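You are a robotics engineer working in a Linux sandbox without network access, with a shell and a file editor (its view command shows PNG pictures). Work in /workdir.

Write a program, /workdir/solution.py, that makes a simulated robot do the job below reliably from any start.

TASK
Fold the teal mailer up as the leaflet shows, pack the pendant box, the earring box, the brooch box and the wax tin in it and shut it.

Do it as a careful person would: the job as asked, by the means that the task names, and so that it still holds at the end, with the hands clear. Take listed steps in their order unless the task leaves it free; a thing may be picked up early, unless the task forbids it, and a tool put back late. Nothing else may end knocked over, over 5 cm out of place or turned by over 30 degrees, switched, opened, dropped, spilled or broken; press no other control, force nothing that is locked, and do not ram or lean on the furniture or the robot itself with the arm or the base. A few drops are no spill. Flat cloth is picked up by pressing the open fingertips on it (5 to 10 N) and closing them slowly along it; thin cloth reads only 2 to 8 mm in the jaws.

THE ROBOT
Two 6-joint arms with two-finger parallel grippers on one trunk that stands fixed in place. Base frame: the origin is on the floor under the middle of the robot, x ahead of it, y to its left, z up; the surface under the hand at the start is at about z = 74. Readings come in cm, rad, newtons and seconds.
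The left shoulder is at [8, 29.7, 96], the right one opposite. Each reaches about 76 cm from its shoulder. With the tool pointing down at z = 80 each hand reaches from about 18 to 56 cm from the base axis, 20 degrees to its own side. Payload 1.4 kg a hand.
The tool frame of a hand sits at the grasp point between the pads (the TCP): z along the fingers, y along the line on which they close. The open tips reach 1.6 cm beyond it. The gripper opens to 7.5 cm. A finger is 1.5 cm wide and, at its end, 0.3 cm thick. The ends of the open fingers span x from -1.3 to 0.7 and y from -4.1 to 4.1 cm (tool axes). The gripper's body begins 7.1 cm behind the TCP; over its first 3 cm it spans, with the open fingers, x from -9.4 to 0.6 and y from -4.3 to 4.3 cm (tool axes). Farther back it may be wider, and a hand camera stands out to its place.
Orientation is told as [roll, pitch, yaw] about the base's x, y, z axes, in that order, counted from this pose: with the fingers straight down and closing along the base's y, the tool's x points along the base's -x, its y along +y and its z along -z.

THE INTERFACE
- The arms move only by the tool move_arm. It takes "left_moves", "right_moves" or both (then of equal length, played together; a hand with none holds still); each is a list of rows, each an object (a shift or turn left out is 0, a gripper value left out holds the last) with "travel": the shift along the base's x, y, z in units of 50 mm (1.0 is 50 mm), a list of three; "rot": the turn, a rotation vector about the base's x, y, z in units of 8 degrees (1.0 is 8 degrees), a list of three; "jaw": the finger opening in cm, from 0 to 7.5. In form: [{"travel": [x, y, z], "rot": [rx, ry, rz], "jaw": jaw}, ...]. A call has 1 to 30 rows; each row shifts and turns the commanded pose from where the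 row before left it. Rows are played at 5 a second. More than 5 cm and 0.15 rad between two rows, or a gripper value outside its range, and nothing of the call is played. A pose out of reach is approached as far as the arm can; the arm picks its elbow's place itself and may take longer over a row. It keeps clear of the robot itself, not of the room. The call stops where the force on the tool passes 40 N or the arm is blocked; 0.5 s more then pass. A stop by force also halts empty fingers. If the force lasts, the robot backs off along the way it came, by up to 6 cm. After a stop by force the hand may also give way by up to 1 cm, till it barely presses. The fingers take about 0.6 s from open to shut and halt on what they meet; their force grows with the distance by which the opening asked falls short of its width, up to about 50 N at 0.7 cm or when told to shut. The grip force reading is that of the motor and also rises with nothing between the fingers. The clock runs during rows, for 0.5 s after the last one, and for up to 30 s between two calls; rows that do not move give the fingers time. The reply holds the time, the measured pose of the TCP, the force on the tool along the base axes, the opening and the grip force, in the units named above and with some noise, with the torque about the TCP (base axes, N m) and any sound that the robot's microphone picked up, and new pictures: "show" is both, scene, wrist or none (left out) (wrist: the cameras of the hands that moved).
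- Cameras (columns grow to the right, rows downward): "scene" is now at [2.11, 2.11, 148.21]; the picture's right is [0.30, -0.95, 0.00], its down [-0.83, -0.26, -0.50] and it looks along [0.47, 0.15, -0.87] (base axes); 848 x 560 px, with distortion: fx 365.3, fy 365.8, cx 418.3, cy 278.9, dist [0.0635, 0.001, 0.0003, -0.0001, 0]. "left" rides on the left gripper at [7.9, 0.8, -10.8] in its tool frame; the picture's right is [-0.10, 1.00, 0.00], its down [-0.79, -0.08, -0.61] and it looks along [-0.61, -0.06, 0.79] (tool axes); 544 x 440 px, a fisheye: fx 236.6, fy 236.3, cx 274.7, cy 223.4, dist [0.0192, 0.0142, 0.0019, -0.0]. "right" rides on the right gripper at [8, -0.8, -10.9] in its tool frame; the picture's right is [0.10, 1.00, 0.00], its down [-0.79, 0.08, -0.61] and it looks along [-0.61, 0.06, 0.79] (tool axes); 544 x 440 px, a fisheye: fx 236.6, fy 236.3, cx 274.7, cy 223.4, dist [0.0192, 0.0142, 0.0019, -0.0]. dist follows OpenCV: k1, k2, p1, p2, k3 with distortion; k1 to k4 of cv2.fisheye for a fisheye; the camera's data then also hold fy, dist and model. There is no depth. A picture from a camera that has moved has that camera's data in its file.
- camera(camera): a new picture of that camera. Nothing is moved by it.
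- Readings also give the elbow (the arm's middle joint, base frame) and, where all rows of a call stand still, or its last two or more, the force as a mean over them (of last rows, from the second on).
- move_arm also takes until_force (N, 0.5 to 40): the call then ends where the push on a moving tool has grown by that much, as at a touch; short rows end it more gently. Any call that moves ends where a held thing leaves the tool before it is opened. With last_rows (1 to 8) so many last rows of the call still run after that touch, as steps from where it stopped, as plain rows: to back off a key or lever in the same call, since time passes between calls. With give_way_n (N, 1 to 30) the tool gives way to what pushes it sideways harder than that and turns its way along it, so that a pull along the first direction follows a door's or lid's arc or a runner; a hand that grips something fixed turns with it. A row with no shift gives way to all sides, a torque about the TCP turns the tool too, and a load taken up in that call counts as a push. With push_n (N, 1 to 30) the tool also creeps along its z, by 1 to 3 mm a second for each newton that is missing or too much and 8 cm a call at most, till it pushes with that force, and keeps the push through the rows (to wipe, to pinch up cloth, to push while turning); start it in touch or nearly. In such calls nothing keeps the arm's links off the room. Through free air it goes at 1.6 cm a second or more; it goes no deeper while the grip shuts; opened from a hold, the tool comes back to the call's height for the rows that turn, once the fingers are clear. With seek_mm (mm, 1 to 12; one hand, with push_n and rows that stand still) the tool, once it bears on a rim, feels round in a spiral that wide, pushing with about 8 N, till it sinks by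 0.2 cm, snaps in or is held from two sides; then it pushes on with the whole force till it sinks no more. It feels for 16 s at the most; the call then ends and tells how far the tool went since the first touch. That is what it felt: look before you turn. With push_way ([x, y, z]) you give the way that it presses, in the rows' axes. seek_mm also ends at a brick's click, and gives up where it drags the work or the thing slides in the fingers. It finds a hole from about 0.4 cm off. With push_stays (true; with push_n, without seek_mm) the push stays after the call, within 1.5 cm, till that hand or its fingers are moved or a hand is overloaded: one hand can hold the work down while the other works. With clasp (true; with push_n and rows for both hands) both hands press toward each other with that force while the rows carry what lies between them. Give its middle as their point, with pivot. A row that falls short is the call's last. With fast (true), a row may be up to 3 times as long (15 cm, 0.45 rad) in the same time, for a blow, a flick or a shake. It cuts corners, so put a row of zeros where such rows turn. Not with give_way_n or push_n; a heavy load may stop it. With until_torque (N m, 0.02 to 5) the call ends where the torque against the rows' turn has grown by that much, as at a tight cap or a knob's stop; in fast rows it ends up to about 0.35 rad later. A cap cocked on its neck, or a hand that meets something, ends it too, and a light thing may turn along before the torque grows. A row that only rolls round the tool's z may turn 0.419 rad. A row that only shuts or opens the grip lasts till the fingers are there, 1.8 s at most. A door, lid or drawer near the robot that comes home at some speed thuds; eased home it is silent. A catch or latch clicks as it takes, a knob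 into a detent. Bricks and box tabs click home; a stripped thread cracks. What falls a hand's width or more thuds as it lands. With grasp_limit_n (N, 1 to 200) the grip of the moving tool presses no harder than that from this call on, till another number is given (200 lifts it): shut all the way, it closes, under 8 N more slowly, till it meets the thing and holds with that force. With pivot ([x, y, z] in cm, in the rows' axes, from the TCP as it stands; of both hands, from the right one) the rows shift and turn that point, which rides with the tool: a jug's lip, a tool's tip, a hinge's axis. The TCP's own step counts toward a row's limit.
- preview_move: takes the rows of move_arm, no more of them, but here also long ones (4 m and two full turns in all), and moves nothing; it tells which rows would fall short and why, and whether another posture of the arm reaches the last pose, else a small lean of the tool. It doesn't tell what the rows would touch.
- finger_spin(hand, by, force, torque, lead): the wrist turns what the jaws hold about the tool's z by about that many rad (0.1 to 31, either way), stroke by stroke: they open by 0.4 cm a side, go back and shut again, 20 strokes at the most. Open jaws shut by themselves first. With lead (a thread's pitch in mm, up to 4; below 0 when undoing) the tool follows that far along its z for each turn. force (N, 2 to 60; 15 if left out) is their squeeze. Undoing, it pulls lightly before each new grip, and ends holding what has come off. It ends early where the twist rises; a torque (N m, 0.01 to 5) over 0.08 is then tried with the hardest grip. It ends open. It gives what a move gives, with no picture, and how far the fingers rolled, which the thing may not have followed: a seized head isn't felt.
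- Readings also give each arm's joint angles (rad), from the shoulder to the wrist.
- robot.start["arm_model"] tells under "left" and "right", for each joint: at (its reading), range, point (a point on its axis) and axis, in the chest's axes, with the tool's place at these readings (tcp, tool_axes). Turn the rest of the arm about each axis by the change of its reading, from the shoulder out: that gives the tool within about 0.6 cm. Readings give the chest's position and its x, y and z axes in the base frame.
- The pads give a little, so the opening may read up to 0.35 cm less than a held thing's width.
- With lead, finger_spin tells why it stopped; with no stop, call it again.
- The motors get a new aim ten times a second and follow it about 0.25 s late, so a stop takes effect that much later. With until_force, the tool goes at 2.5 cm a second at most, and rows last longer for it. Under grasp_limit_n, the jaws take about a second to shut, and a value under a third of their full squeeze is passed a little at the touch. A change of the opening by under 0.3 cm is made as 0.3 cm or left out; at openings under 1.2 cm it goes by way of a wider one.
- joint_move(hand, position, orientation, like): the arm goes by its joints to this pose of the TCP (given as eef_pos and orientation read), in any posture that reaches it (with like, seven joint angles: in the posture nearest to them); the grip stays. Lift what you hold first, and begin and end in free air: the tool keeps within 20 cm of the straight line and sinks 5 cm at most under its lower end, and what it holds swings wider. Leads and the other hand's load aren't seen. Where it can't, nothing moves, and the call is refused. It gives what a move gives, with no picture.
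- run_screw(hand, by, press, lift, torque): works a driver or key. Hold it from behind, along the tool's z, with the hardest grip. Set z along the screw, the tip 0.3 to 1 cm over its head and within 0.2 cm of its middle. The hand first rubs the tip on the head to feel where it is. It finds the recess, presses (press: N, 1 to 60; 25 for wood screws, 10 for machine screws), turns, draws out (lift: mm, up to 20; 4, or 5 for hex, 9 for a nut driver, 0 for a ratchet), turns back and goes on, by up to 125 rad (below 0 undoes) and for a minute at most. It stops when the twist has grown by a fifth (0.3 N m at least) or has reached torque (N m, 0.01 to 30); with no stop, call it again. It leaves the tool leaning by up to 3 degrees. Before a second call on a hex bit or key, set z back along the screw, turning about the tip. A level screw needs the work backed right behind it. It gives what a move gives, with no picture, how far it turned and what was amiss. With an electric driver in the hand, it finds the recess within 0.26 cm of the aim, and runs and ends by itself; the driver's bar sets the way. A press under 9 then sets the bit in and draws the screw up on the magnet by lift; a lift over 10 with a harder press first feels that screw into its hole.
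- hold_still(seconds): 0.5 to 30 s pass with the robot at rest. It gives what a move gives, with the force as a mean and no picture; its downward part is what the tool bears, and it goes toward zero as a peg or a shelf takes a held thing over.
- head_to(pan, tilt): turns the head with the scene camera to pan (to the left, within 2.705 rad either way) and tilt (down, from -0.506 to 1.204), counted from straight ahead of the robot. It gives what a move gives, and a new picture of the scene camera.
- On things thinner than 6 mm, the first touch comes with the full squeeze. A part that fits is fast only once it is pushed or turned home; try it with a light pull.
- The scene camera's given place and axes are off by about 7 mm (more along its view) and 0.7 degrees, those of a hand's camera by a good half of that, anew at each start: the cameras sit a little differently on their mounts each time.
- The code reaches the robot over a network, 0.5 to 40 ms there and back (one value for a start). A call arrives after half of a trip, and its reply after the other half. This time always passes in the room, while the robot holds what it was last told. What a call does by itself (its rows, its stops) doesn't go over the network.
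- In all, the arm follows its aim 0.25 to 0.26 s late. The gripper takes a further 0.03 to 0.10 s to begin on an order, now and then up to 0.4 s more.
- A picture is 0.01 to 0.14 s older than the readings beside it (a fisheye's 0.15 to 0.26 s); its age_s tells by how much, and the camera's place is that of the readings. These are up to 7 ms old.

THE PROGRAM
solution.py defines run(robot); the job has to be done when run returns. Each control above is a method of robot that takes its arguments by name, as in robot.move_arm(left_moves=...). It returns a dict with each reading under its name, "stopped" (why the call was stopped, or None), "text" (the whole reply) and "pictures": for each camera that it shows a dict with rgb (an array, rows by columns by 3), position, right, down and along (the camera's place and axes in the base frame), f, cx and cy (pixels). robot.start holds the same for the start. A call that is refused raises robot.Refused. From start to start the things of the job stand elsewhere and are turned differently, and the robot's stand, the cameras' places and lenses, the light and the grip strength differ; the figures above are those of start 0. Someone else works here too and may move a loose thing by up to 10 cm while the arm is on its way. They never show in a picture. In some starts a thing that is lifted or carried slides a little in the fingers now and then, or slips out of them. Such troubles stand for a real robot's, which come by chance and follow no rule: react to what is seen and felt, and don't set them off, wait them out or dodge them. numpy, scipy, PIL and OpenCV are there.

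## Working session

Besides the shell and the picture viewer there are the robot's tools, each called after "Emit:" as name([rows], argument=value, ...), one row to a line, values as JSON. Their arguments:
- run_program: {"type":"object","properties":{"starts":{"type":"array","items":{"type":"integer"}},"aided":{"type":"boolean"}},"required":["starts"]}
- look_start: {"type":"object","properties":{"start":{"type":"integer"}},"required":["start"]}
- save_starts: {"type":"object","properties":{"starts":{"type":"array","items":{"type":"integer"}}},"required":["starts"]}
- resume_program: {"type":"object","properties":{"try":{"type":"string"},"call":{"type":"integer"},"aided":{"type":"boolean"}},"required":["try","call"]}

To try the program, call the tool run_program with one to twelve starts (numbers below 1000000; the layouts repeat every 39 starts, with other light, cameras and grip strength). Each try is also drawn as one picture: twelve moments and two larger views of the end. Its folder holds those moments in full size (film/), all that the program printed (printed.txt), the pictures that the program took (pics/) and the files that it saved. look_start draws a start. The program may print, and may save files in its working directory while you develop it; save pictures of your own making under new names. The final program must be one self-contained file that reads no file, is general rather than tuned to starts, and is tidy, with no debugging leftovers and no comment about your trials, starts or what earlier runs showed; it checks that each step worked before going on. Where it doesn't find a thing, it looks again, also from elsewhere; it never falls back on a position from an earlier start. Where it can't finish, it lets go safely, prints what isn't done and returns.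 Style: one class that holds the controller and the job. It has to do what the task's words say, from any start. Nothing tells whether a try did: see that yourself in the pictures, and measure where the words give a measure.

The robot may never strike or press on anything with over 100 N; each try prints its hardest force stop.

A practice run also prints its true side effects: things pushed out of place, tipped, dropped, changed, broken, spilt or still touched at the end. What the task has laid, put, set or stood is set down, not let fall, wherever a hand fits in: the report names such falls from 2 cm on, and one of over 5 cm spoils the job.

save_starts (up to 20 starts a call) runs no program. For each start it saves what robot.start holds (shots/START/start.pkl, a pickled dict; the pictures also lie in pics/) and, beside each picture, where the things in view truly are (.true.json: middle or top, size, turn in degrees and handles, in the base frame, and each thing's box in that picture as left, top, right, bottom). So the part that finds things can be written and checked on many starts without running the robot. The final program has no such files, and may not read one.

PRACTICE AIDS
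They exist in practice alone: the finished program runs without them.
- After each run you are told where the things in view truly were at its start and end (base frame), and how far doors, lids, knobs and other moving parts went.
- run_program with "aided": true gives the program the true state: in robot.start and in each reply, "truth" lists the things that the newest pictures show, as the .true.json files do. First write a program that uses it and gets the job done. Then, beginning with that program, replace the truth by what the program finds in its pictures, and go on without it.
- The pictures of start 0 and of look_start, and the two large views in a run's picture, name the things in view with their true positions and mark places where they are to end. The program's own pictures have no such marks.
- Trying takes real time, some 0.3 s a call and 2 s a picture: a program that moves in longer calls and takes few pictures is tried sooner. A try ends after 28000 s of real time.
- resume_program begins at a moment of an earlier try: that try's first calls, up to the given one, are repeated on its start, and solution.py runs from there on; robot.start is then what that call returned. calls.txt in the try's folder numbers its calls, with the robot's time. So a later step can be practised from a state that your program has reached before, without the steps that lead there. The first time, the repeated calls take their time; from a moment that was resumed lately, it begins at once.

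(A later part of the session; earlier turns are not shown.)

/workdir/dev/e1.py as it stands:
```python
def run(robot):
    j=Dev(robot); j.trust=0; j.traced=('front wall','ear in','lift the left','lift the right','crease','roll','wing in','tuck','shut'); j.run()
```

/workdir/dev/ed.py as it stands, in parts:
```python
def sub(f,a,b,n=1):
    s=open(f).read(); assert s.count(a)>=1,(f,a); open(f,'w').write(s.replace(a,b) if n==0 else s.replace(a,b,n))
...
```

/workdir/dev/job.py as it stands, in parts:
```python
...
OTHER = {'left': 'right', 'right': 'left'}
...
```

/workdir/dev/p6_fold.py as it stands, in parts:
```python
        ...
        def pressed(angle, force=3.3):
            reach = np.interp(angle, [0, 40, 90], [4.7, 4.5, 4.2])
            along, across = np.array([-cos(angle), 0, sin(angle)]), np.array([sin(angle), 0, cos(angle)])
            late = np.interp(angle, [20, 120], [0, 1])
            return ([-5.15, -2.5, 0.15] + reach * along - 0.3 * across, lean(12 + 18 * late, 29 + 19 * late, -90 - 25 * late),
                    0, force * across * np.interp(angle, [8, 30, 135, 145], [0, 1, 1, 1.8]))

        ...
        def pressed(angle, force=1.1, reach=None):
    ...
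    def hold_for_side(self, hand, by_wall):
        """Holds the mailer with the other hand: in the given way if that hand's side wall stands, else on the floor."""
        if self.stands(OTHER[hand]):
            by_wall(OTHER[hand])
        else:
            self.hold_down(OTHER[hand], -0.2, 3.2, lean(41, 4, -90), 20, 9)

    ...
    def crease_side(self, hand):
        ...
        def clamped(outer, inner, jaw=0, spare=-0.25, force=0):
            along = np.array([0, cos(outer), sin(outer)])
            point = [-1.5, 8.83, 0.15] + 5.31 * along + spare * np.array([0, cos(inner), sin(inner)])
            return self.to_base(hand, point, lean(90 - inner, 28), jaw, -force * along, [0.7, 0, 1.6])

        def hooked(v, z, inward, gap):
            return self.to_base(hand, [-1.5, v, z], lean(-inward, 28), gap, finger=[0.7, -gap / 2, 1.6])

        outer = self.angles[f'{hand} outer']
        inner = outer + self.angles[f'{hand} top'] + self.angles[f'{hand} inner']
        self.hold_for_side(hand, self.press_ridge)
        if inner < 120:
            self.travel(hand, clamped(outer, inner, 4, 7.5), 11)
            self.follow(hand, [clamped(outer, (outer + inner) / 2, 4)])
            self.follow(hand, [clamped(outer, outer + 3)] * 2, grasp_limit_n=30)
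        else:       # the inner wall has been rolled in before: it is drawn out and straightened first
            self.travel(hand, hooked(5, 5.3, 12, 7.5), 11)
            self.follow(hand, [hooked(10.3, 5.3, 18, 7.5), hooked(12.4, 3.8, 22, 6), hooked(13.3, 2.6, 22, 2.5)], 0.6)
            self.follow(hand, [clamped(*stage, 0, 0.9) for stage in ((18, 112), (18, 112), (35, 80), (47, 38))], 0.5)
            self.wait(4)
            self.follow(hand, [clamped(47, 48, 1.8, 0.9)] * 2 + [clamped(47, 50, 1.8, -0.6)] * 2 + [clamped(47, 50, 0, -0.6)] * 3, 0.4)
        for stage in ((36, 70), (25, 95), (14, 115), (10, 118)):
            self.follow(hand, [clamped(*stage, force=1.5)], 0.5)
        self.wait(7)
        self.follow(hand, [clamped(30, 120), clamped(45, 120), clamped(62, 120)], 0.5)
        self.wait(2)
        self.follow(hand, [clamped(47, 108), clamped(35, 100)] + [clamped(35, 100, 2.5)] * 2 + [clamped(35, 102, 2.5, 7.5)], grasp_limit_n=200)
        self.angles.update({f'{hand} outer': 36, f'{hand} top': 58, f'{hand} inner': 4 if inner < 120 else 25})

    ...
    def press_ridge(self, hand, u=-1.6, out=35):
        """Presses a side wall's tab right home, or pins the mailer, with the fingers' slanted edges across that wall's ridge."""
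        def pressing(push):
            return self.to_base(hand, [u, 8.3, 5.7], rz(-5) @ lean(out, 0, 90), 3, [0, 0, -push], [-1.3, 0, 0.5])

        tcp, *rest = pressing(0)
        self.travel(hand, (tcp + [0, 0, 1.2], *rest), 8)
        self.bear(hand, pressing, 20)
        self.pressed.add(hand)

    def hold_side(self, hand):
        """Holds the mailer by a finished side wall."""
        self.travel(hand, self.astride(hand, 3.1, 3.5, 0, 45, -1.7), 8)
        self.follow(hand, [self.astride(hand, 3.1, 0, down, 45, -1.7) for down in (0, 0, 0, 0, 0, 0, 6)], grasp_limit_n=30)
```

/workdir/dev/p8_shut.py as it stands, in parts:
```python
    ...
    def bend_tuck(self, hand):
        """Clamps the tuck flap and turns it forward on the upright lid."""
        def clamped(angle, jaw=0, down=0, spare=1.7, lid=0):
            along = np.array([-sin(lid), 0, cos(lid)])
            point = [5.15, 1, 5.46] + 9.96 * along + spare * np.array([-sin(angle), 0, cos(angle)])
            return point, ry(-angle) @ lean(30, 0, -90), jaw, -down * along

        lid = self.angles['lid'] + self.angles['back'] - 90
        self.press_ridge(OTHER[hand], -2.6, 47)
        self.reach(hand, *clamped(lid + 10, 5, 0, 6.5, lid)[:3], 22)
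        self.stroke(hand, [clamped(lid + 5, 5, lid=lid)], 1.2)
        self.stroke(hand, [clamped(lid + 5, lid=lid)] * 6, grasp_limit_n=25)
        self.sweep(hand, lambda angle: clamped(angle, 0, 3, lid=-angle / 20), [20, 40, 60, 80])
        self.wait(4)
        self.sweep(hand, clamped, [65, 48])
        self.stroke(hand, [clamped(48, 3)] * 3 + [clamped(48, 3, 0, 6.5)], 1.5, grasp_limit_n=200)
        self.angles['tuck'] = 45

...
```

```bash
cd /workdir/dev; cat > /tmp/e.py <<'E'
from ed import *
sub('p6_fold.py',"self.hold_for_side(hand, self.press_ridge)","self.hold_for_side(hand, self.pin_ridge)")
sub('p6_fold.py','''"""Presses a side wall's tab right home, or pins the mailer, with the fingers' slanted edges across that wall's ridge."""''','''"""Presses a side wall's tab right home, with the fingers' slanted edges across that wall's ridge."""''')
sub('p6_fold.py','''        self.pressed.add(hand)
''','''        self.pressed.add(hand)

    def pin_ridge(self, hand):
        """Pins the mailer by a finished side wall, with the wrist well out of the other hand's way."""
        self.press_ridge(hand, -2.6, 47)
''')
sub('p6_fold.py',"[clamped(30, 120), clamped(45, 120), clamped(62, 120)]","[clamped(30, 118), clamped(45, 118), clamped(64, 118)]")
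s=open('p8_shut.py').read().replace("self.press_ridge(OTHER[hand], -2.6, 47)","self.pin_ridge(OTHER[hand])"); open('p8_shut.py','w').write(s)
E
PYTHONPATH=.:$PYTHONPATH python /tmp/e.py; ./mk.sh e1.py; timeout 500 python dry.py 3 1 2>&1 | cut -c1-230 | grep -E 'crease|TROUBLE|mailer is'; cat p4_see.py
```

```text
crease the left wall 
crease the right wall  r body/front 0.4@crease_s:1203;
The mailer is folded, packed and shut.

    # ---- looking ----

    def survey(self, picture):
        """Finds the table's near edge and its ends, and the foot of whatever stands behind the flat mailer."""
        xs, ys = np.arange(15, 100, 0.5), np.arange(-60, 60, 0.5)
        points = grid(xs, ys)
        redness, blueness, light = hues(sample(picture['balanced'], project(picture, points)), 0.5)
        wood = (blueness < -0.075) & (redness > 0) & (light > -1.2)
        rows = np.array([np.median(row[seen]) if seen.sum() > 30 else -9 for row, seen in zip(light, wood)])
        near = xs[(xs < 40) & (rows < np.median(rows[(xs > 38) & (xs < 52)]) - 0.25)].max(initial=xs[0])
        grey = np.percentile(blueness[(xs > near + 2) & (xs < 85)], 20, axis=0) > -0.11
        self.table = (near, ys[grey & (ys < -32)].max(initial=ys[0]), ys[grey & (ys > 32)].min(initial=ys[-1]))
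        card = cKDTree(card_points(self.angles, self.place)).query(points)[0]
        blocked = ~wood & (card > 1) & (xs > near + 5)[:, None]
        bulk = cv2.morphologyEx(blocked.astype(np.uint8), cv2.MORPH_OPEN, np.ones((21, 15)))
        blocked = cv2.morphologyEx(blocked * cv2.dilate(bulk, np.ones((11, 11))), cv2.MORPH_OPEN, np.ones((3, 3)))
        blocked[-1] = 1
        self.leaflet = points[blocked.argmax(0) - 2, np.arange(len(ys))][np.abs(ys) < 38][::2]

    def beyond(self, y):
        """The x up to which the table is free."""
        return np.interp(y, self.leaflet[:, 1], self.leaflet[:, 0])

    def find_thing(self, picture, name, near, within):
        """A thing's spot, at most that far from a place, or None."""
        height = THINGS[name][2]
        span = np.arange(-within - 7, within + 7, 0.4)
        points = grid(span + near[0], span + near[1], height)
        seen = np.dstack(hues(sample(picture['balanced'], project(picture, points)), 1.5))
        seen[..., :2] *= np.exp(0.6 * np.maximum(seen[..., 2:], -0.6))      # the cameras show bright colours paler
        like = np.exp(-0.5 * (((seen - HUES[name]) / [0.055, 0.04, 0.45])**2).sum(2))
        score = cv2.blur(like, (5, 5)) - 1.5 * cv2.blur(like, (33, 33))
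        x, y = points[..., 0], points[..., 1]
        far = np.minimum(self.beyond(y - 1), self.beyond(y + 1))
        if picture['camera'] != 'scene' and within > 10:
            far = self.leaflet[:, 0].min() - 4
        score[(x < self.table[0]) | (x > far - 1) | (y < self.table[1]) | (y > self.table[2])] = 0
        score[np.hypot(x - near[0], y - near[1]) > within] = 0
        if score.max() < (0.25 if within > 10 else 0.12):
            return None
        x, y, _ = points.reshape(-1, 3)[score.argmax()]
        floor = CARD if self.inside([x, y]) else 0
        part = window(project(picture, grid([x - 3.6, x + 3.6], [y - 3.6, y + 3.6], 1)), picture, 2)
        seen = cv2.GaussianBlur(picture['balanced'][part], (0, 0), 0.6).reshape(-1, 3) @ [[1, 0, 0.2], [-1, -1, 0.2], [0, 1, 0.2]]
        teal = np.clip(picture['teal'][part] / 0.3, 0, 1)

        def misfit(spot, lid=1):
            top, foot = (project(picture, outline(name, spot, floor + z)) for z in (height, 0))
            whole = paint(part, [cv2.convexHull(np.vstack([top, foot]).astype(np.float32))[:, 0]])
            regions = np.stack([lid * paint(part, [top]), whole, (1 - whole) * teal, np.ones_like(whole)], -1).reshape(-1, 4)
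            return (regions @ np.linalg.lstsq(regions, seen, rcond=None)[0] - seen).ravel()

        steps = np.array([0.15, 0.15, 4])
        fits = [refine(lambda spot: misfit(spot, 0), np.array([x, y, turn]), steps, (3, 2, 1)) for turn in range(0, 180, 30)]
        return refine(misfit, min(fits, key=lambda fit: fit[1])[0], steps, (1, 1))[0]

    def inside(self, spot):
        """Whether a spot lies over the mailer's floor."""
        rot, origin = frame(self.place)
        return (np.abs(([*spot[:2], TABLE] - origin) @ rot)[:2] < [5, 8]).all()

    def evidence(self, picture):
        """The part of a picture round the mailer, how much of each pixel there is teal, and whether it can be trusted."""
        redness, blueness, light = hues(picture['balanced'], 0.6)
        teal = np.clip((0.06 - redness) / 0.34, 0, 1)
        teal = 2 * teal / (1 + teal)        # the card is half as bright as the table, and so shows less in a mixed pixel
        lines = cv2.morphologyEx(redness, cv2.MORPH_TOPHAT, np.ones((5, 5)))
        lines = np.clip((lines - 1.5 * np.median(np.r_[lines[teal > 0.9], 0])) / 0.25, 0, 0.7)
        teal = np.minimum(teal, 1 - lines)
        card, anchor = card_points(self.angles, self.place), project(picture, [self.leaflet[:, 0].min(), 0, TABLE + 5])
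        if picture['camera'] not in self.backdrop:
            whole = tuple(slice(0, size) for size in teal.shape)
            drawn = draw_card(picture, whole, *lay_out(self.angles, self.place))
            other = (cv2.blur(teal, (3, 3)) > 0.55) & (cv2.dilate(drawn, np.ones((17, 17))) < 0.1)
            self.backdrop[picture['camera']] = cv2.dilate(other.astype(np.uint8), np.ones((9, 9))), anchor
        other, was = self.backdrop[picture['camera']]
        strange = (redness > -0.17) & ((light < -0.75) | (redness > 0.2) | (blueness > 0.03))
        strange = cv2.dilate(cv2.morphologyEx(strange.astype(np.uint8), cv2.MORPH_OPEN, np.ones((6, 6))), np.ones((7, 7)))
        if self.boxed:
            rot, origin = frame(self.place)
            contents = project(picture, np.array(list(product((-4.5, 4.8), (-7, 7), (0, 2.3)))) @ rot.T + origin)
            cv2.fillConvexPoly(strange, cv2.convexHull(contents.astype(np.int32)), 1)
        part = window(project(picture, np.vstack([card, card_points({}, self.place)])), picture, 45)
        return part, teal[part], (strange + np.roll(other, np.round(anchor - was).astype(int), (1, 0)) == 0)[part]

    def fit_card(self, pictures):
        """Fits the mailer's place, the offsets of the hands' pictures and the creases' angles. Tells whether they match."""
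        views = [(picture, *self.evidence(picture)) for picture in pictures]
        loose = ('lid', 'tuck', 'left wing', 'right wing') if self.boxed else CREASES
        expected = np.r_[self.place, self.offsets, [self.angles[name] for name in loose]]
        spread = np.r_[9, 9, 30, np.full(4, 3), np.full(len(loose), 30)]
        steps = np.r_[0.12, 0.12, 0.4, np.full(4, 0.5), [0.7 if name in ('back', 'lid') else 2.5 for name in loose]]

        def angles(x):
            return self.angles | dict(zip(loose, np.maximum(x[7:], 0)))

        def misfit(x):
            panels = lay_out(angles(x), x[:3])
            misses = [(draw_card(picture, part, *panels, offset) - teal)[trusted]
                      for (picture, part, teal, trusted), offset in zip(views, (0, x[3:5], x[5:7]))]
            return np.concatenate(misses + [3 * np.tanh((x - expected) / spread)])

        def scan(x, k, values):
            return min((np.r_[x[:k], value, x[k + 1:]] for value in (x[k], *values)), key=lambda trial: (misfit(trial)**2).sum())

        x = expected
        for _ in range(3):
            before = x
            for size, k in product((60, 20), range(3)):
                x = scan(x, k, x[k] + size * steps[k] * np.array([-1, -0.5, 0.5, 1]))
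            x[:7] = refine(lambda head: misfit(np.r_[head, x[7:]]), x[:7], steps[:7], (8, 4, 2))[0]
            for k in range(7, len(x)):
                x = scan(x, k, range(0, 100, 6))
            x, cost = refine(misfit, x, steps, (3, 1.5, 1))
            if (np.abs(x - before) < 4 * steps).all():
                break
        self.misfit = cost / sum((teal * trusted).sum() for _, _, teal, trusted in views)
        self.place = x[:3]
        if self.misfit < 0.15:
            self.offsets, self.angles = x[3:7], angles(x)
        return self.misfit < 0.15

    def look(self):
        """Looks at the mailer and the things with all cameras. The hands are parked."""
        for _ in range(4):
            self.wait(0.5)
            pictures = [self.snap(camera) for camera in ('scene', *SIDE)]
            if self.fit_card(pictures):
                break
        else:
            raise Trouble('the mailer cannot be made out')
        if not self.packed:
            self.things = {}
            for picture in pictures:
                self.notice(picture)

    def notice(self, picture):
        """Looks for the things that are still missing: a hand's camera is trusted only for the table right before it."""
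        place, axes = picture['eye']
        middle = place + axes[:, 2] * (TABLE - place[2]) / min(axes[2, 2], -0.5)
        for name in THINGS.keys() - self.things.keys():
            if (spot := self.find_thing(picture, name, middle, 70 if picture['camera'] == 'scene' else 22)) is not None:
                self.things[name] = spot

    def search(self):
        """Looks for missing things from other places over the table."""
        for hand, (x, y, turn) in product(SIDE, ((28, 16, 0), (46, 28, -35), (36, 36, 50))):
            if len(self.things) < len(THINGS):
                self.travel(hand, self.to_base(hand, [x, y, 22], rz(turn) @ lean(0, 15), 7.5, place=(0, 0, 0)), 22)
                self.wait(0.5)
                self.notice(self.snap(hand))
                self.notice(self.snap())
                self.park(hand)
```

Emit:
run_program(starts=[118,126,134,140,149,155,122,129,137,143,145,150], aided=true)

```text
start 118: the program ran to its end; ended at 1248 s after 775 calls; force stops 0; side effects: none; picture: runs/108_start118/film.png
truly, at the start (base frame, cm): teal mailer middle [37.6, 3.3, 74.1], turned -102.0 degrees; pendant box middle [67.6, 23.7, 74.9], turned -159.0 degrees; teal mailer inside top [38.0, 3.2, 74.3], turned -102.0 degrees; earring box middle [47.9, -14.1, 74.9], turned -72.0 degrees; brooch box middle [60.6, -19.2, 74.9], turned 78.0 degrees; wax tin middle [53.5, 31.0, 74.8], turned -30.0 degrees; teal mailer right outer wall middle [35.2, -8.0, 74.1], turned to -0.0 degrees (shut 90.0, open 0.0); teal mailer right wall top middle [34.6, -10.9, 74.1], turned to -0.0 degrees (shut 90.0, open 0.0); teal mailer right front ear middle [27.9, -5.6, 74.1], turned to -0.0 degrees (shut 90.0, open 0.0); teal mailer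 right inner wall middle [34.0, -13.7, 74.1], turned to -0.0 degrees (shut 90.0, open 0.0); teal mailer right back ear middle [42.9, -8.8, 74.1], turned to 0.0 degrees (shut 90.0, open 0.0); teal mailer front wall middle [30.0, 4.9, 74.1], turned to 0.0 degrees (shut 90.0, open 0.0); teal mailer back wall middle [45.3, 1.6, 74.1], turned to -0.0 degrees (shut 90.0, open 0.0); teal mailer right lid wing middle [50.8, -9.4, 74.1], turned to 0.0 degrees (shut 90.0, open 0.0); teal mailer lid middle [52.7, 0.0, 74.1], turned to -0.0 degrees (shut 90.0, open 0.0); teal mailer left front ear middle [32.4, 15.4, 74.1], turned to -0.0 degrees (shut 90.0, open 0.0)
truly, at the end (base frame, cm): teal mailer left wall top middle [40.9, 8.7, 79.4], turned to 91.6 degrees (shut 90.0, open 0.0); teal mailer left outer wall middle [40.9, 9.0, 76.8], turned to 89.5 degrees (shut 90.0, open 0.0); teal mailer right wall top middle [41.2, -8.3, 79.4], turned to 93.7 degrees (shut 90.0, open 0.0); teal mailer left inner wall middle [40.9, 8.3, 76.9], turned to 87.6 degrees (shut 90.0, open 0.0); teal mailer left lid wing middle [41.0, 7.9, 77.3], turned to 88.8 degrees (shut 90.0, open 0.0); teal mailer right outer wall middle [41.2, -8.7, 76.8], turned to 89.5 degrees (shut 90.0, open 0.0); teal mailer right inner wall middle [41.2, -8.0, 76.8], turned to 85.5 degrees (shut 90.0, open 0.0); teal mailer right lid wing middle [41.2, -7.6, 77.3], turned to 88.8 degrees (shut 90.0, open 0.0); teal mailer front wall middle [35.9, 0.1, 76.8], turned to 89.1 degrees (shut 90.0, open 0.0); teal mailer tuck flap middle [36.2, 0.1, 76.7], turned to 88.3 degrees (shut 90.0, open 0.0); teal mailer lid middle [41.1, 0.2, 79.2], turned to 91.3 degrees (shut 90.0, open 0.0); teal mailer back wall middle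 [46.2, 0.3, 76.8], turned to 91.3 degrees (shut 90.0, open 0.0)
truly, parts that move: teal mailer right outer wall turns from 90 (shut) to 0 (open) degrees: -0 at the start, -0 to 90.5 on the way, 89.5 at the end; teal mailer right wall top turns from 90 (shut) to 0 (open) degrees: -0 at the start, -0 to 101.5 on the way, 93.7 at the end; teal mailer right front ear turns from 90 (shut) to 0 (open) degrees: -0 at the start, -13.9 to 137.1 on the way, 89.4 at the end; teal mailer right inner wall turns from 90 (shut) to 0 (open) degrees: -0 at the start, -0 to 108.8 on the way, 85.5 at the end; teal mailer right back ear turns from 90 (shut) to 0 (open) degrees: 0 at the start, -7.4 to 138.2 on the way, 89.4 at the end; teal mailer front wall turns from 90 (shut) to 0 (open) degrees: 0 at the start, -0.1 to 141.4 on the way, 89.1 at the end; teal mailer back wall turns from 90 (shut) to 0 (open) degrees: -0 at the start, -0.1 to 91.5 on the way, 91.3 at the end; teal mailer right lid wing turns from 90 (shut) to 0 (open) degrees: 0 at the start, 0 to 147.6 on the way, 88.8 at the end
The mailer is folded, packed and shut.

start 126: the program ran to its end; ended at 1290 s after 767 calls; force stops 0; side effects: none; picture: runs/108_start126/film.png
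truly, at the start (base frame, cm): teal mailer middle [47.1, -8.4, 74.1], turned -73.0 degrees; pendant box middle [64.8, 30.3, 74.9], turned -77.0 degrees; teal mailer inside top [47.5, -8.2, 74.3], turned -73.0 degrees; earring box middle [65.8, -26.2, 74.9], turned 30.0 degrees; brooch box middle [71.8, -18.6, 74.9], turned 141.0 degrees; wax tin middle [68.2, 13.2, 74.8], turned 110.0 degrees; teal mailer front wall middle [39.7, -10.6, 74.1], turned to 0.0 degrees (shut 90.0, open 0.0); teal mailer right front ear middle [42.9, -20.9, 74.1], turned to -0.0 degrees (shut 90.0, open 0.0); teal mailer right outer wall middle [50.5, -19.4, 74.1], turned to -0.0 degrees (shut 90.0, open 0.0); teal mailer right wall top middle [51.3, -22.2, 74.1], turned to -0.0 degrees (shut 90.0, open 0.0); teal mailer left front ear middle [36.6, -0.3, 74.1], turned to -0.0 degrees (shut 90.0, open 0.0); teal mailer right inner wall middle [52.2, -25.0, 74.1], turned to -0.0 degrees (shut 90.0, open 0.0); teal mailer left outer wall middle [43.7, 2.6, 74.1], turned to -0.0 degrees (shut 90.0, open 0.0); teal mailer back wall middle [54.6, -6.1, 74.1], turned to -0.0 degrees (shut 90.0, open 0.0); teal mailer right back ear middle [57.6, -16.4, 74.1], turned to 0.0 degrees (shut 90.0, open 0.0); teal mailer left wall top middle [42.9, 5.5, 74.1], turned to -0.0 degrees (shut 90.0, open 0.0)
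truly, at the end (base frame, cm): teal mailer left wall top middle [40.6, 10.6, 79.4], turned to 91.5 degrees (shut 90.0, open 0.0); teal mailer left outer wall middle [40.6, 10.9, 76.8], turned to 89.5 degrees (shut 90.0, open 0.0); teal mailer left inner wall middle [40.7, 10.2, 76.9], turned to 87.8 degrees (shut 90.0, open 0.0); teal mailer left lid wing middle [40.7, 9.8, 77.3], turned to 88.8 degrees (shut 90.0, open 0.0); teal mailer right wall top middle [41.2, -6.5, 79.4], turned to 93.5 degrees (shut 90.0, open 0.0); teal mailer right outer wall middle [41.2, -6.8, 76.8], turned to 89.5 degrees (shut 90.0, open 0.0); teal mailer right inner wall middle [41.1, -6.1, 76.8], turned to 85.7 degrees (shut 90.0, open 0.0); teal mailer right lid wing middle [41.2, -5.7, 77.3], turned to 88.8 degrees (shut 90.0, open 0.0); teal mailer front wall middle [35.7, 1.9, 76.8], turned to 89.0 degrees (shut 90.0, open 0.0); teal mailer lid middle [40.9, 2.0, 79.2], turned to 91.2 degrees (shut 90.0, open 0.0); teal mailer back wall middle [46.0, 2.2, 76.8], turned to 91.4 degrees (shut 90.0, open 0.0)
truly, parts that move: teal mailer front wall turns from 90 (shut) to 0 (open) degrees: 0 at the start, 0 to 136.1 on the way, 89 at the end; teal mailer right front ear turns from 90 (shut) to 0 (open) degrees: -0 at the start, -3.2 to 139.1 on the way, 89.4 at the end; teal mailer right outer wall turns from 90 (shut) to 0 (open) degrees: -0 at the start, -0 to 90.5 on the way, 89.5 at the end; teal mailer right wall top turns from 90 (shut) to 0 (open) degrees: -0 at the start, -0 to 107.7 on the way, 93.5 at the end; teal mailer left front ear turns from 90 (shut) to 0 (open) degrees: -0 at the start, -3.2 to 137.7 on the way, 89.4 at the end; teal mailer right inner wall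 turns from 90 (shut) to 0 (open) degrees: -0 at the start, -3.7 to 111.1 on the way, 85.7 at the end; teal mailer left outer wall turns from 90 (shut) to 0 (open) degrees: -0 at the start, -0 to 90.4 on the way, 89.5 at the end; teal mailer back wall turns from 90 (shut) to 0 (open) degrees: -0 at the start, -0.1 to 91.5 on the way, 91.4 at the end
While trying to lay the things ready: the jaws missed the brooch box.
While trying to lay the things ready: the jaws missed the brooch box.
While trying to lay the things ready: the jaws missed the brooch box.
While trying to lay the things ready: the jaws missed the brooch box.
The mailer is folded, packed and shut.

start 134: the program ran to its end; ended at 1469 s after 859 calls; force stops 1, the hardest at 40 N; side effects: none; picture: runs/108_start134/film.png
truly, at the start (base frame, cm): teal mailer middle [28.9, 11.1, 74.1], turned -119.0 degrees; pendant box middle [22.5, 32.2, 74.9], turned 115.0 degrees; teal mailer inside top [29.2, 10.9, 74.3], turned -119.0 degrees; earring box middle [42.9, -29.2, 74.9], turned -37.0 degrees; brooch box middle [32.9, -21.6, 74.9], turned 106.0 degrees; wax tin middle [29.9, 33.5, 74.8], turned -177.0 degrees; teal mailer left outer wall middle [34.4, 21.2, 74.1], turned to -0.0 degrees (shut 90.0, open 0.0); teal mailer left wall top middle [35.8, 23.9, 74.1], turned to -0.0 degrees (shut 90.0, open 0.0); teal mailer right back ear middle [30.5, -1.9, 74.1], turned to 0.0 degrees (shut 90.0, open 0.0); teal mailer left front ear middle [27.3, 24.2, 74.1], turned to -0.0 degrees (shut 90.0, open 0.0); teal mailer left inner wall middle [37.2, 26.4, 74.1], turned to -0.0 degrees (shut 90.0, open 0.0); teal mailer right lid wing middle [37.9, -4.7, 74.1], turned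 to 0.0 degrees (shut 90.0, open 0.0); teal mailer left back ear middle [40.7, 16.9, 74.1], turned to 0.0 degrees (shut 90.0, open 0.0); teal mailer right wall top middle [22.0, -1.6, 74.1], turned to -0.0 degrees (shut 90.0, open 0.0); teal mailer right outer wall middle [23.4, 1.0, 74.1], turned to -0.0 degrees (shut 90.0, open 0.0); teal mailer right inner wall middle [20.6, -4.1, 74.1], turned to -0.0 degrees (shut 90.0, open 0.0)
truly, at the end (base frame, cm): teal mailer right wall top middle [40.1, -9.8, 79.4], turned to 90.8 degrees (shut 90.0, open 0.0); teal mailer left wall top middle [40.9, 7.3, 79.4], turned to 92.2 degrees (shut 90.0, open 0.0); teal mailer right outer wall middle [40.1, -10.1, 76.8], turned to 89.5 degrees (shut 90.0, open 0.0); teal mailer right inner wall middle [40.1, -9.4, 76.9], turned to 88.4 degrees (shut 90.0, open 0.0); teal mailer left outer wall middle [41.0, 7.6, 76.8], turned to 89.5 degrees (shut 90.0, open 0.0); teal mailer right lid wing middle [40.2, -9.0, 77.3], turned to 88.8 degrees (shut 90.0, open 0.0); teal mailer left inner wall middle [40.9, 6.9, 76.9], turned to 87.0 degrees (shut 90.0, open 0.0); teal mailer left lid wing middle [41.0, 6.5, 77.3], turned to 88.8 degrees (shut 90.0, open 0.0); teal mailer front wall middle [35.3, -1.0, 76.8], turned to 89.1 degrees (shut 90.0, open 0.0); teal mailer lid middle [40.6, -1.2, 79.2], turned to 91.3 degrees (shut 90.0, open 0.0); teal mailer back wall middle [45.6, -1.5, 76.8], turned to 91.3 degrees (shut 90.0, open 0.0)
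truly, parts that move: teal mailer left outer wall turns from 90 (shut) to 0 (open) degrees: -0 at the start, -0 to 90.5 on the way, 89.5 at the end; teal mailer left wall top turns from 90 (shut) to 0 (open) degrees: -0 at the start, -0 to 103 on the way, 92.2 at the end; teal mailer right back ear turns from 90 (shut) to 0 (open) degrees: 0 at the start, -1.1 to 134.6 on the way, 89.4 at the end; teal mailer left front ear turns from 90 (shut) to 0 (open) degrees: -0 at the start, -19.3 to 143.9 on the way, 89.4 at the end; teal mailer left inner wall turns from 90 (shut) to 0 (open) degrees: -0 at the start, -0.8 to 111.8 on the way, 87 at the end; teal mailer right lid wing turns from 90 (shut) to 0 (open) degrees: 0 at the start, 0 to 147.8 on the way, 88.8 at the end; teal mailer left back ear turns from 90 (shut) to 0 (open) degrees: 0 at the start, -7.3 to 139.7 on the way, 89.4 at the end; teal mailer right wall top turns from 90 (shut) to 0 (open) degrees: -0 at the start, -0.1 to 96.8 on the way, 90.8 at the end
While trying to raise the front wall: a move was cut short (stopped in row 15 (right hand): the force on the tool passed its limit at 40 N (the readings are from after the stop); the commanded pose is now the measured one).
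While trying to pack the earring box: the jaws missed the earring box.
The mailer is folded, packed and shut.

start 140: the program ran to its end; ended at 1215 s after 766 calls; force stops 0; side effects: none; picture: runs/108_start140/film.png
truly, at the start (base frame, cm): teal mailer middle [34.3, -7.9, 74.1], turned -63.0 degrees; pendant box middle [52.7, 18.6, 74.9], turned 149.0 degrees; teal mailer inside top [34.6, -7.8, 74.3], turned -63.0 degrees; earring box middle [50.2, -28.3, 74.9], turned -82.0 degrees; brooch box middle [35.8, -34.6, 74.9], turned -32.0 degrees; wax tin middle [40.1, 14.9, 74.8], turned 71.0 degrees; teal mailer left back ear middle [36.2, 5.1, 74.1], turned to 0.0 degrees (shut 90.0, open 0.0); teal mailer left wall top middle [27.7, 5.0, 74.1], turned to -0.0 degrees (shut 90.0, open 0.0); teal mailer left outer wall middle [29.0, 2.3, 74.1], turned to -0.0 degrees (shut 90.0, open 0.0); teal mailer left inner wall middle [26.4, 7.6, 74.1], turned to -0.0 degrees (shut 90.0, open 0.0); teal mailer right inner wall middle [42.1, -23.4, 74.1], turned to -0.0 degrees (shut 90.0, open 0.0); teal mailer right wall top middle [40.8, -20.9, 74.1], turned to -0.0 degrees (shut 90.0, open 0.0); teal mailer right front ear middle [32.3, -21.0, 74.1], turned to -0.0 degrees (shut 90.0, open 0.0); teal mailer left lid wing middle [43.7, 7.7, 74.1], turned to 0.0 degrees (shut 90.0, open 0.0); teal mailer right outer wall middle [39.5, -18.2, 74.1], turned to -0.0 degrees (shut 90.0, open 0.0); teal mailer left front ear middle [22.6, -1.9, 74.1], turned to -0.0 degrees (shut 90.0, open 0.0)
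truly, at the end (base frame, cm): teal mailer left wall top middle [42.4, 9.3, 79.4], turned to 91.8 degrees (shut 90.0, open 0.0); teal mailer right wall top middle [41.7, -7.7, 79.4], turned to 94.2 degrees (shut 90.0, open 0.0); teal mailer left outer wall middle [42.5, 9.6, 76.8], turned to 89.5 degrees (shut 90.0, open 0.0); teal mailer right outer wall middle [41.7, -8.1, 76.8], turned to 89.5 degrees (shut 90.0, open 0.0); teal mailer left inner wall middle [42.4, 8.9, 76.9], turned to 87.4 degrees (shut 90.0, open 0.0); teal mailer right inner wall middle [41.7, -7.4, 76.8], turned to 85.0 degrees (shut 90.0, open 0.0); teal mailer right lid wing middle [41.8, -7.0, 77.3], turned to 88.8 degrees (shut 90.0, open 0.0); teal mailer front wall middle [36.9, 1.0, 76.8], turned to 89.1 degrees (shut 90.0, open 0.0); teal mailer lid middle [42.1, 0.8, 79.2], turned to 91.2 degrees (shut 90.0, open 0.0); teal mailer back wall middle [47.1, 0.6, 76.8], turned to 91.4 degrees (shut 90.0, open 0.0)
truly, parts that move: teal mailer left back ear turns from 90 (shut) to 0 (open) degrees: 0 at the start, -1.1 to 139.1 on the way, 89.4 at the end; teal mailer left wall top turns from 90 (shut) to 0 (open) degrees: -0 at the start, -0 to 103.7 on the way, 91.8 at the end; teal mailer left outer wall turns from 90 (shut) to 0 (open) degrees: -0 at the start, -0 to 90.5 on the way, 89.5 at the end; teal mailer left inner wall turns from 90 (shut) to 0 (open) degrees: -0 at the start, -3.7 to 110.1 on the way, 87.4 at the end; teal mailer right inner wall turns from 90 (shut) to 0 (open) degrees: -0 at the start, -3.5 to 109 on the way, 85 at the end; teal mailer right wall top turns from 90 (shut) to 0 (open) degrees: -0 at the start, -0 to 107.8 on the way, 94.2 at the end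; teal mailer right front ear turns from 90 (shut) to 0 (open) degrees: -0 at the start, -3.8 to 139.8 on the way, 89.4 at the end; teal mailer left lid wing turns from 90 (shut) to 0 (open) degrees: 0 at the start, 0 to 142.9 on the way, 88.8 at the end
While trying to pack the brooch box: the brooch box is not where it was.
The mailer is folded, packed and shut.

start 149: the program ran to its end; ended at 1270 s after 755 calls; force stops 1, the hardest at 40 N; side effects: none; picture: runs/108_start149/film.png
truly, at the start (base frame, cm): teal mailer middle [35.3, 8.8, 74.1], turned -117.0 degrees; pendant box middle [27.6, 31.5, 74.9], turned -25.0 degrees; teal mailer inside top [35.6, 8.6, 74.3], turned -117.0 degrees; earring box middle [47.7, -18.9, 74.9], turned 81.0 degrees; brooch box middle [39.2, -19.9, 74.9], turned 76.0 degrees; wax tin middle [55.4, 19.8, 74.8], turned 99.0 degrees; teal mailer left front ear middle [33.4, 21.8, 74.1], turned to -0.0 degrees (shut 90.0, open 0.0); teal mailer left outer wall middle [40.6, 19.0, 74.1], turned to -0.0 degrees (shut 90.0, open 0.0); teal mailer left wall top middle [41.9, 21.6, 74.1], turned to -0.0 degrees (shut 90.0, open 0.0); teal mailer left inner wall middle [43.3, 24.2, 74.1], turned to -0.0 degrees (shut 90.0, open 0.0); teal mailer front wall middle [28.4, 12.3, 74.1], turned to 0.0 degrees (shut 90.0, open 0.0); teal mailer right inner wall middle [27.3, -6.7, 74.1], turned to -0.0 degrees (shut 90.0, open 0.0); teal mailer right wall top middle [28.6, -4.1, 74.1], turned to -0.0 degrees (shut 90.0, open 0.0); teal mailer right outer wall middle [30.0, -1.5, 74.1], turned to -0.0 degrees (shut 90.0, open 0.0); teal mailer right front ear middle [23.6, 2.8, 74.1], turned to -0.0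 degrees (shut 90.0, open 0.0); teal mailer right back ear middle [37.2, -4.3, 74.1], turned to 0.0 degrees (shut 90.0, open 0.0)
truly, at the end (base frame, cm): teal mailer left wall top middle [41.2, 8.9, 79.4], turned to 92.9 degrees (shut 90.0, open 0.0); teal mailer left outer wall middle [41.1, 9.2, 76.8], turned to 89.5 degrees (shut 90.0, open 0.0); teal mailer left inner wall middle [41.2, 8.5, 76.8], turned to 86.3 degrees (shut 90.0, open 0.0); teal mailer left lid wing middle [41.3, 8.1, 77.3], turned to 88.8 degrees (shut 90.0, open 0.0); teal mailer right wall top middle [42.4, -8.1, 79.4], turned to 93.8 degrees (shut 90.0, open 0.0); teal mailer right outer wall middle [42.4, -8.4, 76.8], turned to 89.5 degrees (shut 90.0, open 0.0); teal mailer right inner wall middle [42.4, -7.7, 76.8], turned to 85.4 degrees (shut 90.0, open 0.0); teal mailer right lid wing middle [42.4, -7.3, 77.3], turned to 88.8 degrees (shut 90.0, open 0.0); teal mailer lid middle [41.8, 0.4, 79.2], turned to 91.3 degrees (shut 90.0, open 0.0); teal mailer front wall middle [36.6, 0.0, 76.8], turned to 89.1 degrees (shut 90.0, open 0.0); teal mailer tuck flap middle [36.9, 0.0, 76.7], turned to 88.2 degrees (shut 90.0, open 0.0); teal mailer back wall middle [46.9, 0.8, 76.8], turned to 91.4 degrees (shut 90.0, open 0.0)
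truly, parts that move: teal mailer left front ear turns from 90 (shut) to 0 (open) degrees: -0 at the start, -17.2 to 143.2 on the way, 89.4 at the end; teal mailer left outer wall turns from 90 (shut) to 0 (open) degrees: -0 at the start, -0 to 90.5 on the way, 89.5 at the end; teal mailer left wall top turns from 90 (shut) to 0 (open) degrees: -0 at the start, -0.1 to 102.9 on the way, 92.9 at the end; teal mailer left inner wall turns from 90 (shut) to 0 (open) degrees: -0 at the start, -3.1 to 109 on the way, 86.3 at the end; teal mailer front wall turns from 90 (shut) to 0 (open) degrees: 0 at the start, 0 to 142.4 on the way, 89.1 at the end; teal mailer right inner wall turns from 90 (shut) to 0 (open) degrees: -0 at the start, -0 to 109.1 on the way, 85.4 at the end; teal mailer right wall top turns from 90 (shut) to 0 (open) degrees: -0 at the start, -0 to 100 on the way, 93.8 at the end; teal mailer right outer wall turns from 90 (shut) to 0 (open) degrees: -0 at the start, -0 to 90.4 on the way, 89.5 at the end
While trying to raise the front wall: a move was cut short (stopped in row 15 (right hand): the force on the tool passed its limit at 40 N (the readings are from after the stop); the commanded pose is now the measured one).
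The mailer is folded, packed and shut.

start 155: the program ran to its end; ended at 1239 s after 732 calls; force stops 0; side effects: none; picture: runs/108_start155/film.png
truly, at the start (base frame, cm): teal mailer middle [44.2, -2.7, 74.1], turned 12.0 degrees; pendant box middle [39.7, 29.5, 74.9], turned -30.0 degrees; teal mailer inside top [44.1, -2.3, 74.3], turned 12.0 degrees; earring box middle [31.6, -19.0, 74.9], turned -125.0 degrees; brooch box middle [47.7, -27.2, 74.9], turned -112.0 degrees; wax tin middle [51.2, 27.8, 74.8], turned -132.0 degrees; teal mailer left front ear middle [35.3, -12.5, 74.1], turned to -0.0 degrees (shut 90.0, open 0.0); teal mailer left wall top middle [30.0, -5.8, 74.1], turned to -0.0 degrees (shut 90.0, open 0.0); teal mailer left outer wall middle [32.9, -5.2, 74.1], turned to -0.0 degrees (shut 90.0, open 0.0); teal mailer left inner wall middle [27.2, -6.4, 74.1], turned to -0.0 degrees (shut 90.0, open 0.0); teal mailer front wall middle [45.8, -10.3, 74.1], turned to 0.0 degrees (shut 90.0, open 0.0); teal mailer left back ear middle [32.0, 2.5, 74.1], turned to 0.0 degrees (shut 90.0, open 0.0); teal mailer back wall middle [42.5, 4.9, 74.1], turned to -0.0 degrees (shut 90.0, open 0.0); teal mailer left lid wing middle [31.5, 10.4, 74.1], turned to 0.0 degrees (shut 90.0, open 0.0); teal mailer right front ear middle [56.3, -7.9, 74.1], turned to -0.0 degrees (shut 90.0, open 0.0); teal mailer lid middle [40.9, 12.4, 74.1], turned to -0.0 degrees (shut 90.0, open 0.0)
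truly, at the end (base frame, cm): teal mailer right wall top middle [43.3, -8.7, 79.4], turned to 91.9 degrees (shut 90.0, open 0.0); teal mailer right outer wall middle [43.3, -9.1, 76.8], turned to 89.5 degrees (shut 90.0, open 0.0); teal mailer left wall top middle [42.0, 8.3, 79.4], turned to 93.9 degrees (shut 90.0, open 0.0); teal mailer right inner wall middle [43.3, -8.3, 76.9], turned to 87.3 degrees (shut 90.0, open 0.0); teal mailer right lid wing middle [43.3, -7.9, 77.3], turned to 88.8 degrees (shut 90.0, open 0.0); teal mailer left outer wall middle [42.0, 8.6, 76.8], turned to 89.5 degrees (shut 90.0, open 0.0); teal mailer left inner wall middle [42.1, 7.9, 76.8], turned to 85.3 degrees (shut 90.0, open 0.0); teal mailer left lid wing middle [42.1, 7.5, 77.3], turned to 88.8 degrees (shut 90.0, open 0.0); teal mailer front wall middle [37.5, -0.6, 76.8], turned to 89.1 degrees (shut 90.0, open 0.0); teal mailer tuck flap middle [37.8, -0.6, 76.7], turned to 88.2 degrees (shut 90.0, open 0.0); teal mailer lid middle [42.7, -0.2, 79.2], turned to 91.3 degrees (shut 90.0, open 0.0); teal mailer back wall middle [47.7, 0.2, 76.8], turned to 91.4 degrees (shut 90.0, open 0.0)
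truly, parts that move: teal mailer left front ear turns from 90 (shut) to 0 (open) degrees: -0 at the start, -13.1 to 136.2 on the way, 89.4 at the end; teal mailer left wall top turns from 90 (shut) to 0 (open) degrees: -0 at the start, -0 to 107.5 on the way, 93.9 at the end; teal mailer left outer wall turns from 90 (shut) to 0 (open) degrees: -0 at the start, -0 to 90.4 on the way, 89.5 at the end; teal mailer left inner wall turns from 90 (shut) to 0 (open) degrees: -0 at the start, -3.5 to 103.8 on the way, 85.3 at the end; teal mailer front wall turns from 90 (shut) to 0 (open) degrees: 0 at the start, 0 to 140.9 on the way, 89.1 at the end; teal mailer left back ear turns from 90 (shut) to 0 (open) degrees: 0 at the start, -1.1 to 139.1 on the way, 89.4 at the end; teal mailer back wall turns from 90 (shut) to 0 (open) degrees: -0 at the start, -0.1 to 91.5 on the way, 91.4 at the end; teal mailer left lid wing turns from 90 (shut) to 0 (open) degrees: 0 at the start, 0 to 144.5 on the way, 88.8 at the end
The mailer is folded, packed and shut.

start 122: the program ran to its end; ended at 1222 s after 744 calls; force stops 0; side effects: none; picture: runs/108_start122/film.png
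truly, at the start (base frame, cm): teal mailer middle [44.4, -5.0, 74.1], turned -74.0 degrees; pendant box middle [61.9, 18.3, 74.9], turned -108.0 degrees; teal mailer inside top [44.8, -4.9, 74.3], turned -74.0 degrees; earring box middle [66.7, -18.6, 74.9], turned -125.0 degrees; brooch box middle [54.9, -29.5, 74.9], turned -48.0 degrees; wax tin middle [42.9, 25.8, 74.8], turned -141.0 degrees; teal mailer left front ear middle [34.1, 3.2, 74.1], turned to -0.0 degrees (shut 90.0, open 0.0); teal mailer left inner wall middle [39.7, 11.7, 74.1], turned to -0.0 degrees (shut 90.0, open 0.0); teal mailer left wall top middle [40.5, 8.9, 74.1], turned to -0.0 degrees (shut 90.0, open 0.0); teal mailer front wall middle [36.9, -7.1, 74.1], turned to 0.0 degrees (shut 90.0, open 0.0); teal mailer right front ear middle [39.9, -17.4, 74.1], turned to -0.0 degrees (shut 90.0, open 0.0); teal mailer left outer wall middle [41.3, 6.0, 74.1], turned to -0.0 degrees (shut 90.0, open 0.0); teal mailer right outer wall middle [47.5, -16.1, 74.1], turned to -0.0 degrees (shut 90.0, open 0.0); teal mailer right wall top middle [48.3, -19.0, 74.1], turned to -0.0 degrees (shut 90.0, open 0.0); teal mailer left back ear middle [48.9, 7.3, 74.1], turned to 0.0 degrees (shut 90.0, open 0.0); teal mailer right inner wall middle [49.1, -21.8, 74.1], turned to -0.0 degrees (shut 90.0, open 0.0)
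truly, at the end (base frame, cm): teal mailer left wall top middle [41.1, 9.0, 79.4], turned to 91.6 degrees (shut 90.0, open 0.0); teal mailer left outer wall middle [41.1, 9.3, 76.8], turned to 89.5 degrees (shut 90.0, open 0.0); teal mailer left inner wall middle [41.1, 8.6, 76.9], turned to 87.7 degrees (shut 90.0, open 0.0); teal mailer left lid wing middle [41.2, 8.2, 77.3], turned to 88.8 degrees (shut 90.0, open 0.0); teal mailer right wall top middle [41.5, -8.1, 79.4], turned to 94.1 degrees (shut 90.0, open 0.0); teal mailer right outer wall middle [41.5, -8.4, 76.8], turned to 89.5 degrees (shut 90.0, open 0.0); teal mailer right inner wall middle [41.5, -7.7, 76.8], turned to 85.1 degrees (shut 90.0, open 0.0); teal mailer right lid wing middle [41.5, -7.3, 77.3], turned to 88.8 degrees (shut 90.0, open 0.0); teal mailer front wall middle [36.1, 0.3, 76.8], turned to 89.2 degrees (shut 90.0, open 0.0); teal mailer lid middle [41.3, 0.5, 79.2], turned to 91.4 degrees (shut 90.0, open 0.0); teal mailer back wall middle [46.4, 0.6, 76.8], turned to 91.3 degrees (shut 90.0, open 0.0)
truly, parts that move: teal mailer left front ear turns from 90 (shut) to 0 (open) degrees: -0 at the start, -10.4 to 139 on the way, 89.4 at the end; teal mailer left inner wall turns from 90 (shut) to 0 (open) degrees: -0 at the start, -4.3 to 111.3 on the way, 87.7 at the end; teal mailer left wall top turns from 90 (shut) to 0 (open) degrees: -0 at the start, -0 to 106.2 on the way, 91.6 at the end; teal mailer front wall turns from 90 (shut) to 0 (open) degrees: 0 at the start, 0 to 139.7 on the way, 89.2 at the end; teal mailer right front ear turns from 90 (shut) to 0 (open) degrees: -0 at the start, -10.4 to 139.5 on the way, 89.4 at the end; teal mailer left outer wall turns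 from 90 (shut) to 0 (open) degrees: -0 at the start, -0 to 90.5 on the way, 89.5 at the end; teal mailer right outer wall turns from 90 (shut) to 0 (open) degrees: -0 at the start, -0 to 90.5 on the way, 89.5 at the end; teal mailer right wall top turns from 90 (shut) to 0 (open) degrees: -0 at the start, -0 to 106.5 on the way, 94.1 at the end
While trying to roll the right wall in: a move was cut short (out of reach).
The mailer is folded, packed and shut.

start 129: the program ran to its end; ended at 1202 s after 740 calls; force stops 0; side effects: none; picture: runs/108_start129/film.png
truly, at the start (base frame, cm): teal mailer middle [41.9, 5.9, 74.1], turned -84.0 degrees; pendant box middle [35.6, 30.5, 74.9], turned -111.0 degrees; teal mailer inside top [42.3, 5.9, 74.3], turned -84.0 degrees; earring box middle [56.3, -16.1, 74.9], turned 162.0 degrees; brooch box middle [71.7, 18.8, 74.9], turned 63.0 degrees; wax tin middle [48.8, 29.2, 74.8], turned 85.0 degrees; teal mailer left inner wall middle [40.1, 23.2, 74.1], turned to -0.0 degrees (shut 90.0, open 0.0); teal mailer left wall top middle [40.4, 20.3, 74.1], turned to -0.0 degrees (shut 90.0, open 0.0); teal mailer left outer wall middle [40.7, 17.3, 74.1], turned to -0.0 degrees (shut 90.0, open 0.0); teal mailer left front ear middle [33.2, 15.8, 74.1], turned to -0.0 degrees (shut 90.0, open 0.0); teal mailer left back ear middle [48.4, 17.3, 74.1], turned to 0.0 degrees (shut 90.0, open 0.0); teal mailer right front ear middle [35.3, -5.5, 74.1], turned to -0.0 degrees (shut 90.0, open 0.0); teal mailer front wall middle [34.1, 5.1, 74.1], turned to 0.0 degrees (shut 90.0, open 0.0); teal mailer right outer wall middle [43.0, -5.6, 74.1], turned to -0.0 degrees (shut 90.0, open 0.0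); teal mailer right wall top middle [43.3, -8.5, 74.1], turned to -0.0 degrees (shut 90.0, open 0.0); teal mailer right inner wall middle [43.6, -11.4, 74.1], turned to -0.0 degrees (shut 90.0, open 0.0)
truly, at the end (base frame, cm): teal mailer left wall top middle [40.2, 10.0, 79.4], turned to 91.9 degrees (shut 90.0, open 0.0); teal mailer left outer wall middle [40.2, 10.3, 76.8], turned to 89.5 degrees (shut 90.0, open 0.0); teal mailer left inner wall middle [40.3, 9.6, 76.9], turned to 87.3 degrees (shut 90.0, open 0.0); teal mailer left lid wing middle [40.3, 9.2, 77.3], turned to 88.8 degrees (shut 90.0, open 0.0); teal mailer right wall top middle [41.4, -7.0, 79.4], turned to 93.0 degrees (shut 90.0, open 0.0); teal mailer right outer wall middle [41.5, -7.4, 76.8], turned to 89.5 degrees (shut 90.0, open 0.0); teal mailer right inner wall middle [41.4, -6.7, 76.8], turned to 86.2 degrees (shut 90.0, open 0.0); teal mailer right lid wing middle [41.4, -6.3, 77.3], turned to 88.8 degrees (shut 90.0, open 0.0); teal mailer lid middle [40.9, 1.5, 79.2], turned to 91.3 degrees (shut 90.0, open 0.0); teal mailer front wall middle [35.7, 1.1, 76.8], turned to 89.1 degrees (shut 90.0, open 0.0); teal mailer back wall middle [45.9, 1.8, 76.8], turned to 91.4 degrees (shut 90.0, open 0.0)
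truly, parts that move: teal mailer left inner wall turns from 90 (shut) to 0 (open) degrees: -0 at the start, -1.2 to 111.4 on the way, 87.3 at the end; teal mailer left wall top turns from 90 (shut) to 0 (open) degrees: -0 at the start, -0 to 101.7 on the way, 91.9 at the end; teal mailer left outer wall turns from 90 (shut) to 0 (open) degrees: -0 at the start, -0 to 90.5 on the way, 89.5 at the end; teal mailer left front ear turns from 90 (shut) to 0 (open) degrees: -0 at the start, -12.1 to 140.1 on the way, 89.4 at the end; teal mailer left back ear turns from 90 (shut) to 0 (open) degrees: 0 at the start, -1.2 to 138.7 on the way, 89.4 at the end; teal mailer right front ear turns from 90 (shut) to 0 (open) degrees: -0 at the start, -12.1 to 141.1 on the way, 89.4 at the end; teal mailer front wall turns from 90 (shut) to 0 (open) degrees: 0 at the start, 0 to 140.5 on the way, 89.1 at the end; teal mailer right outer wall turns from 90 (shut) to 0 (open) degrees: -0 at the start, -0 to 90.5 on the way, 89.5 at the end
The mailer is folded, packed and shut.

start 137: the program ran to its end; ended at 1137 s after 698 calls; force stops 0; side effects: none; picture: runs/108_start137/film.png
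truly, at the start (base frame, cm): teal mailer middle [37.1, -6.4, 74.1], turned -100.0 degrees; pendant box middle [47.5, 18.0, 74.9], turned 100.0 degrees; teal mailer inside top [37.5, -6.5, 74.3], turned -100.0 degrees; earring box middle [53.0, -32.7, 74.9], turned 78.0 degrees; brooch box middle [46.4, -37.9, 74.9], turned -95.0 degrees; wax tin middle [54.7, 19.5, 74.8], turned 1.0 degrees; teal mailer right wall top middle [34.6, -20.7, 74.1], turned to -0.0 degrees (shut 90.0, open 0.0); teal mailer right inner wall middle [34.1, -23.5, 74.1], turned to -0.0 degrees (shut 90.0, open 0.0); teal mailer right outer wall middle [35.1, -17.7, 74.1], turned to -0.0 degrees (shut 90.0, open 0.0); teal mailer right front ear middle [27.7, -15.6, 74.1], turned to -0.0 degrees (shut 90.0, open 0.0); teal mailer right back ear middle [42.8, -18.3, 74.1], turned to 0.0 degrees (shut 90.0, open 0.0); teal mailer front wall middle [29.5, -5.1, 74.1], turned to 0.0 degrees (shut 90.0, open 0.0); teal mailer right lid wing middle [50.7, -18.6, 74.1], turned to 0.0 degrees (shut 90.0, open 0.0); teal mailer back wall middle [44.8, -7.8, 74.1], turned to -0.0 degrees (shut 90.0, open 0.0); teal mailer lid middle [52.3, -9.1, 74.1], turned to -0.0 degrees (shut 90.0, open 0.0); teal mailer left front ear middle [31.4, 5.5, 74.1], turned to -0.0 degrees (shut 90.0, open 0.0)
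truly, at the end (base frame, cm): teal mailer left wall top middle [41.0, 9.9, 79.4], turned to 91.6 degrees (shut 90.0, open 0.0); teal mailer left outer wall middle [41.0, 10.2, 76.8], turned to 89.5 degrees (shut 90.0, open 0.0); teal mailer left inner wall middle [41.0, 9.5, 76.9], turned to 87.6 degrees (shut 90.0, open 0.0); teal mailer left lid wing middle [41.0, 9.1, 77.3], turned to 88.8 degrees (shut 90.0, open 0.0); teal mailer right wall top middle [40.4, -7.2, 79.4], turned to 93.3 degrees (shut 90.0, open 0.0); teal mailer right outer wall middle [40.4, -7.5, 76.8], turned to 89.5 degrees (shut 90.0, open 0.0); teal mailer right inner wall middle [40.4, -6.8, 76.8], turned to 86.0 degrees (shut 90.0, open 0.0); teal mailer right lid wing middle [40.5, -6.4, 77.3], turned to 88.8 degrees (shut 90.0, open 0.0); teal mailer front wall middle [35.5, 1.5, 76.8], turned to 89.1 degrees (shut 90.0, open 0.0); teal mailer tuck flap middle [35.8, 1.5, 76.7], turned to 88.3 degrees (shut 90.0, open 0.0); teal mailer lid middle [40.7, 1.3, 79.2], turned to 91.3 degrees (shut 90.0, open 0.0); teal mailer back wall middle [45.8, 1.2, 76.8], turned to 91.4 degrees (shut 90.0, open 0.0)
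truly, parts that move: teal mailer right wall top turns from 90 (shut) to 0 (open) degrees: -0 at the start, -0 to 102.6 on the way, 93.3 at the end; teal mailer right inner wall turns from 90 (shut) to 0 (open) degrees: -0 at the start, -2.1 to 111.3 on the way, 86 at the end; teal mailer right outer wall turns from 90 (shut) to 0 (open) degrees: -0 at the start, -0 to 90.5 on the way, 89.5 at the end; teal mailer right front ear turns from 90 (shut) to 0 (open) degrees: -0 at the start, -5.2 to 142.2 on the way, 89.4 at the end; teal mailer right back ear turns from 90 (shut) to 0 (open) degrees: 0 at the start, -7.2 to 139.2 on the way, 89.4 at the end; teal mailer front wall turns from 90 (shut) to 0 (open) degrees: 0 at the start, -0.1 to 137.2 on the way, 89.1 at the end; teal mailer right lid wing turns from 90 (shut) to 0 (open) degrees: 0 at the start, 0 to 145.6 on the way, 88.8 at the end; teal mailer back wall turns from 90 (shut) to 0 (open) degrees: -0 at the start, -0.1 to 91.5 on the way, 91.4 at the end
The mailer is folded, packed and shut.

start 143: the program ran to its end; ended at 1329 s after 841 calls; force stops 0; side effects: none; picture: runs/108_start143/film.png
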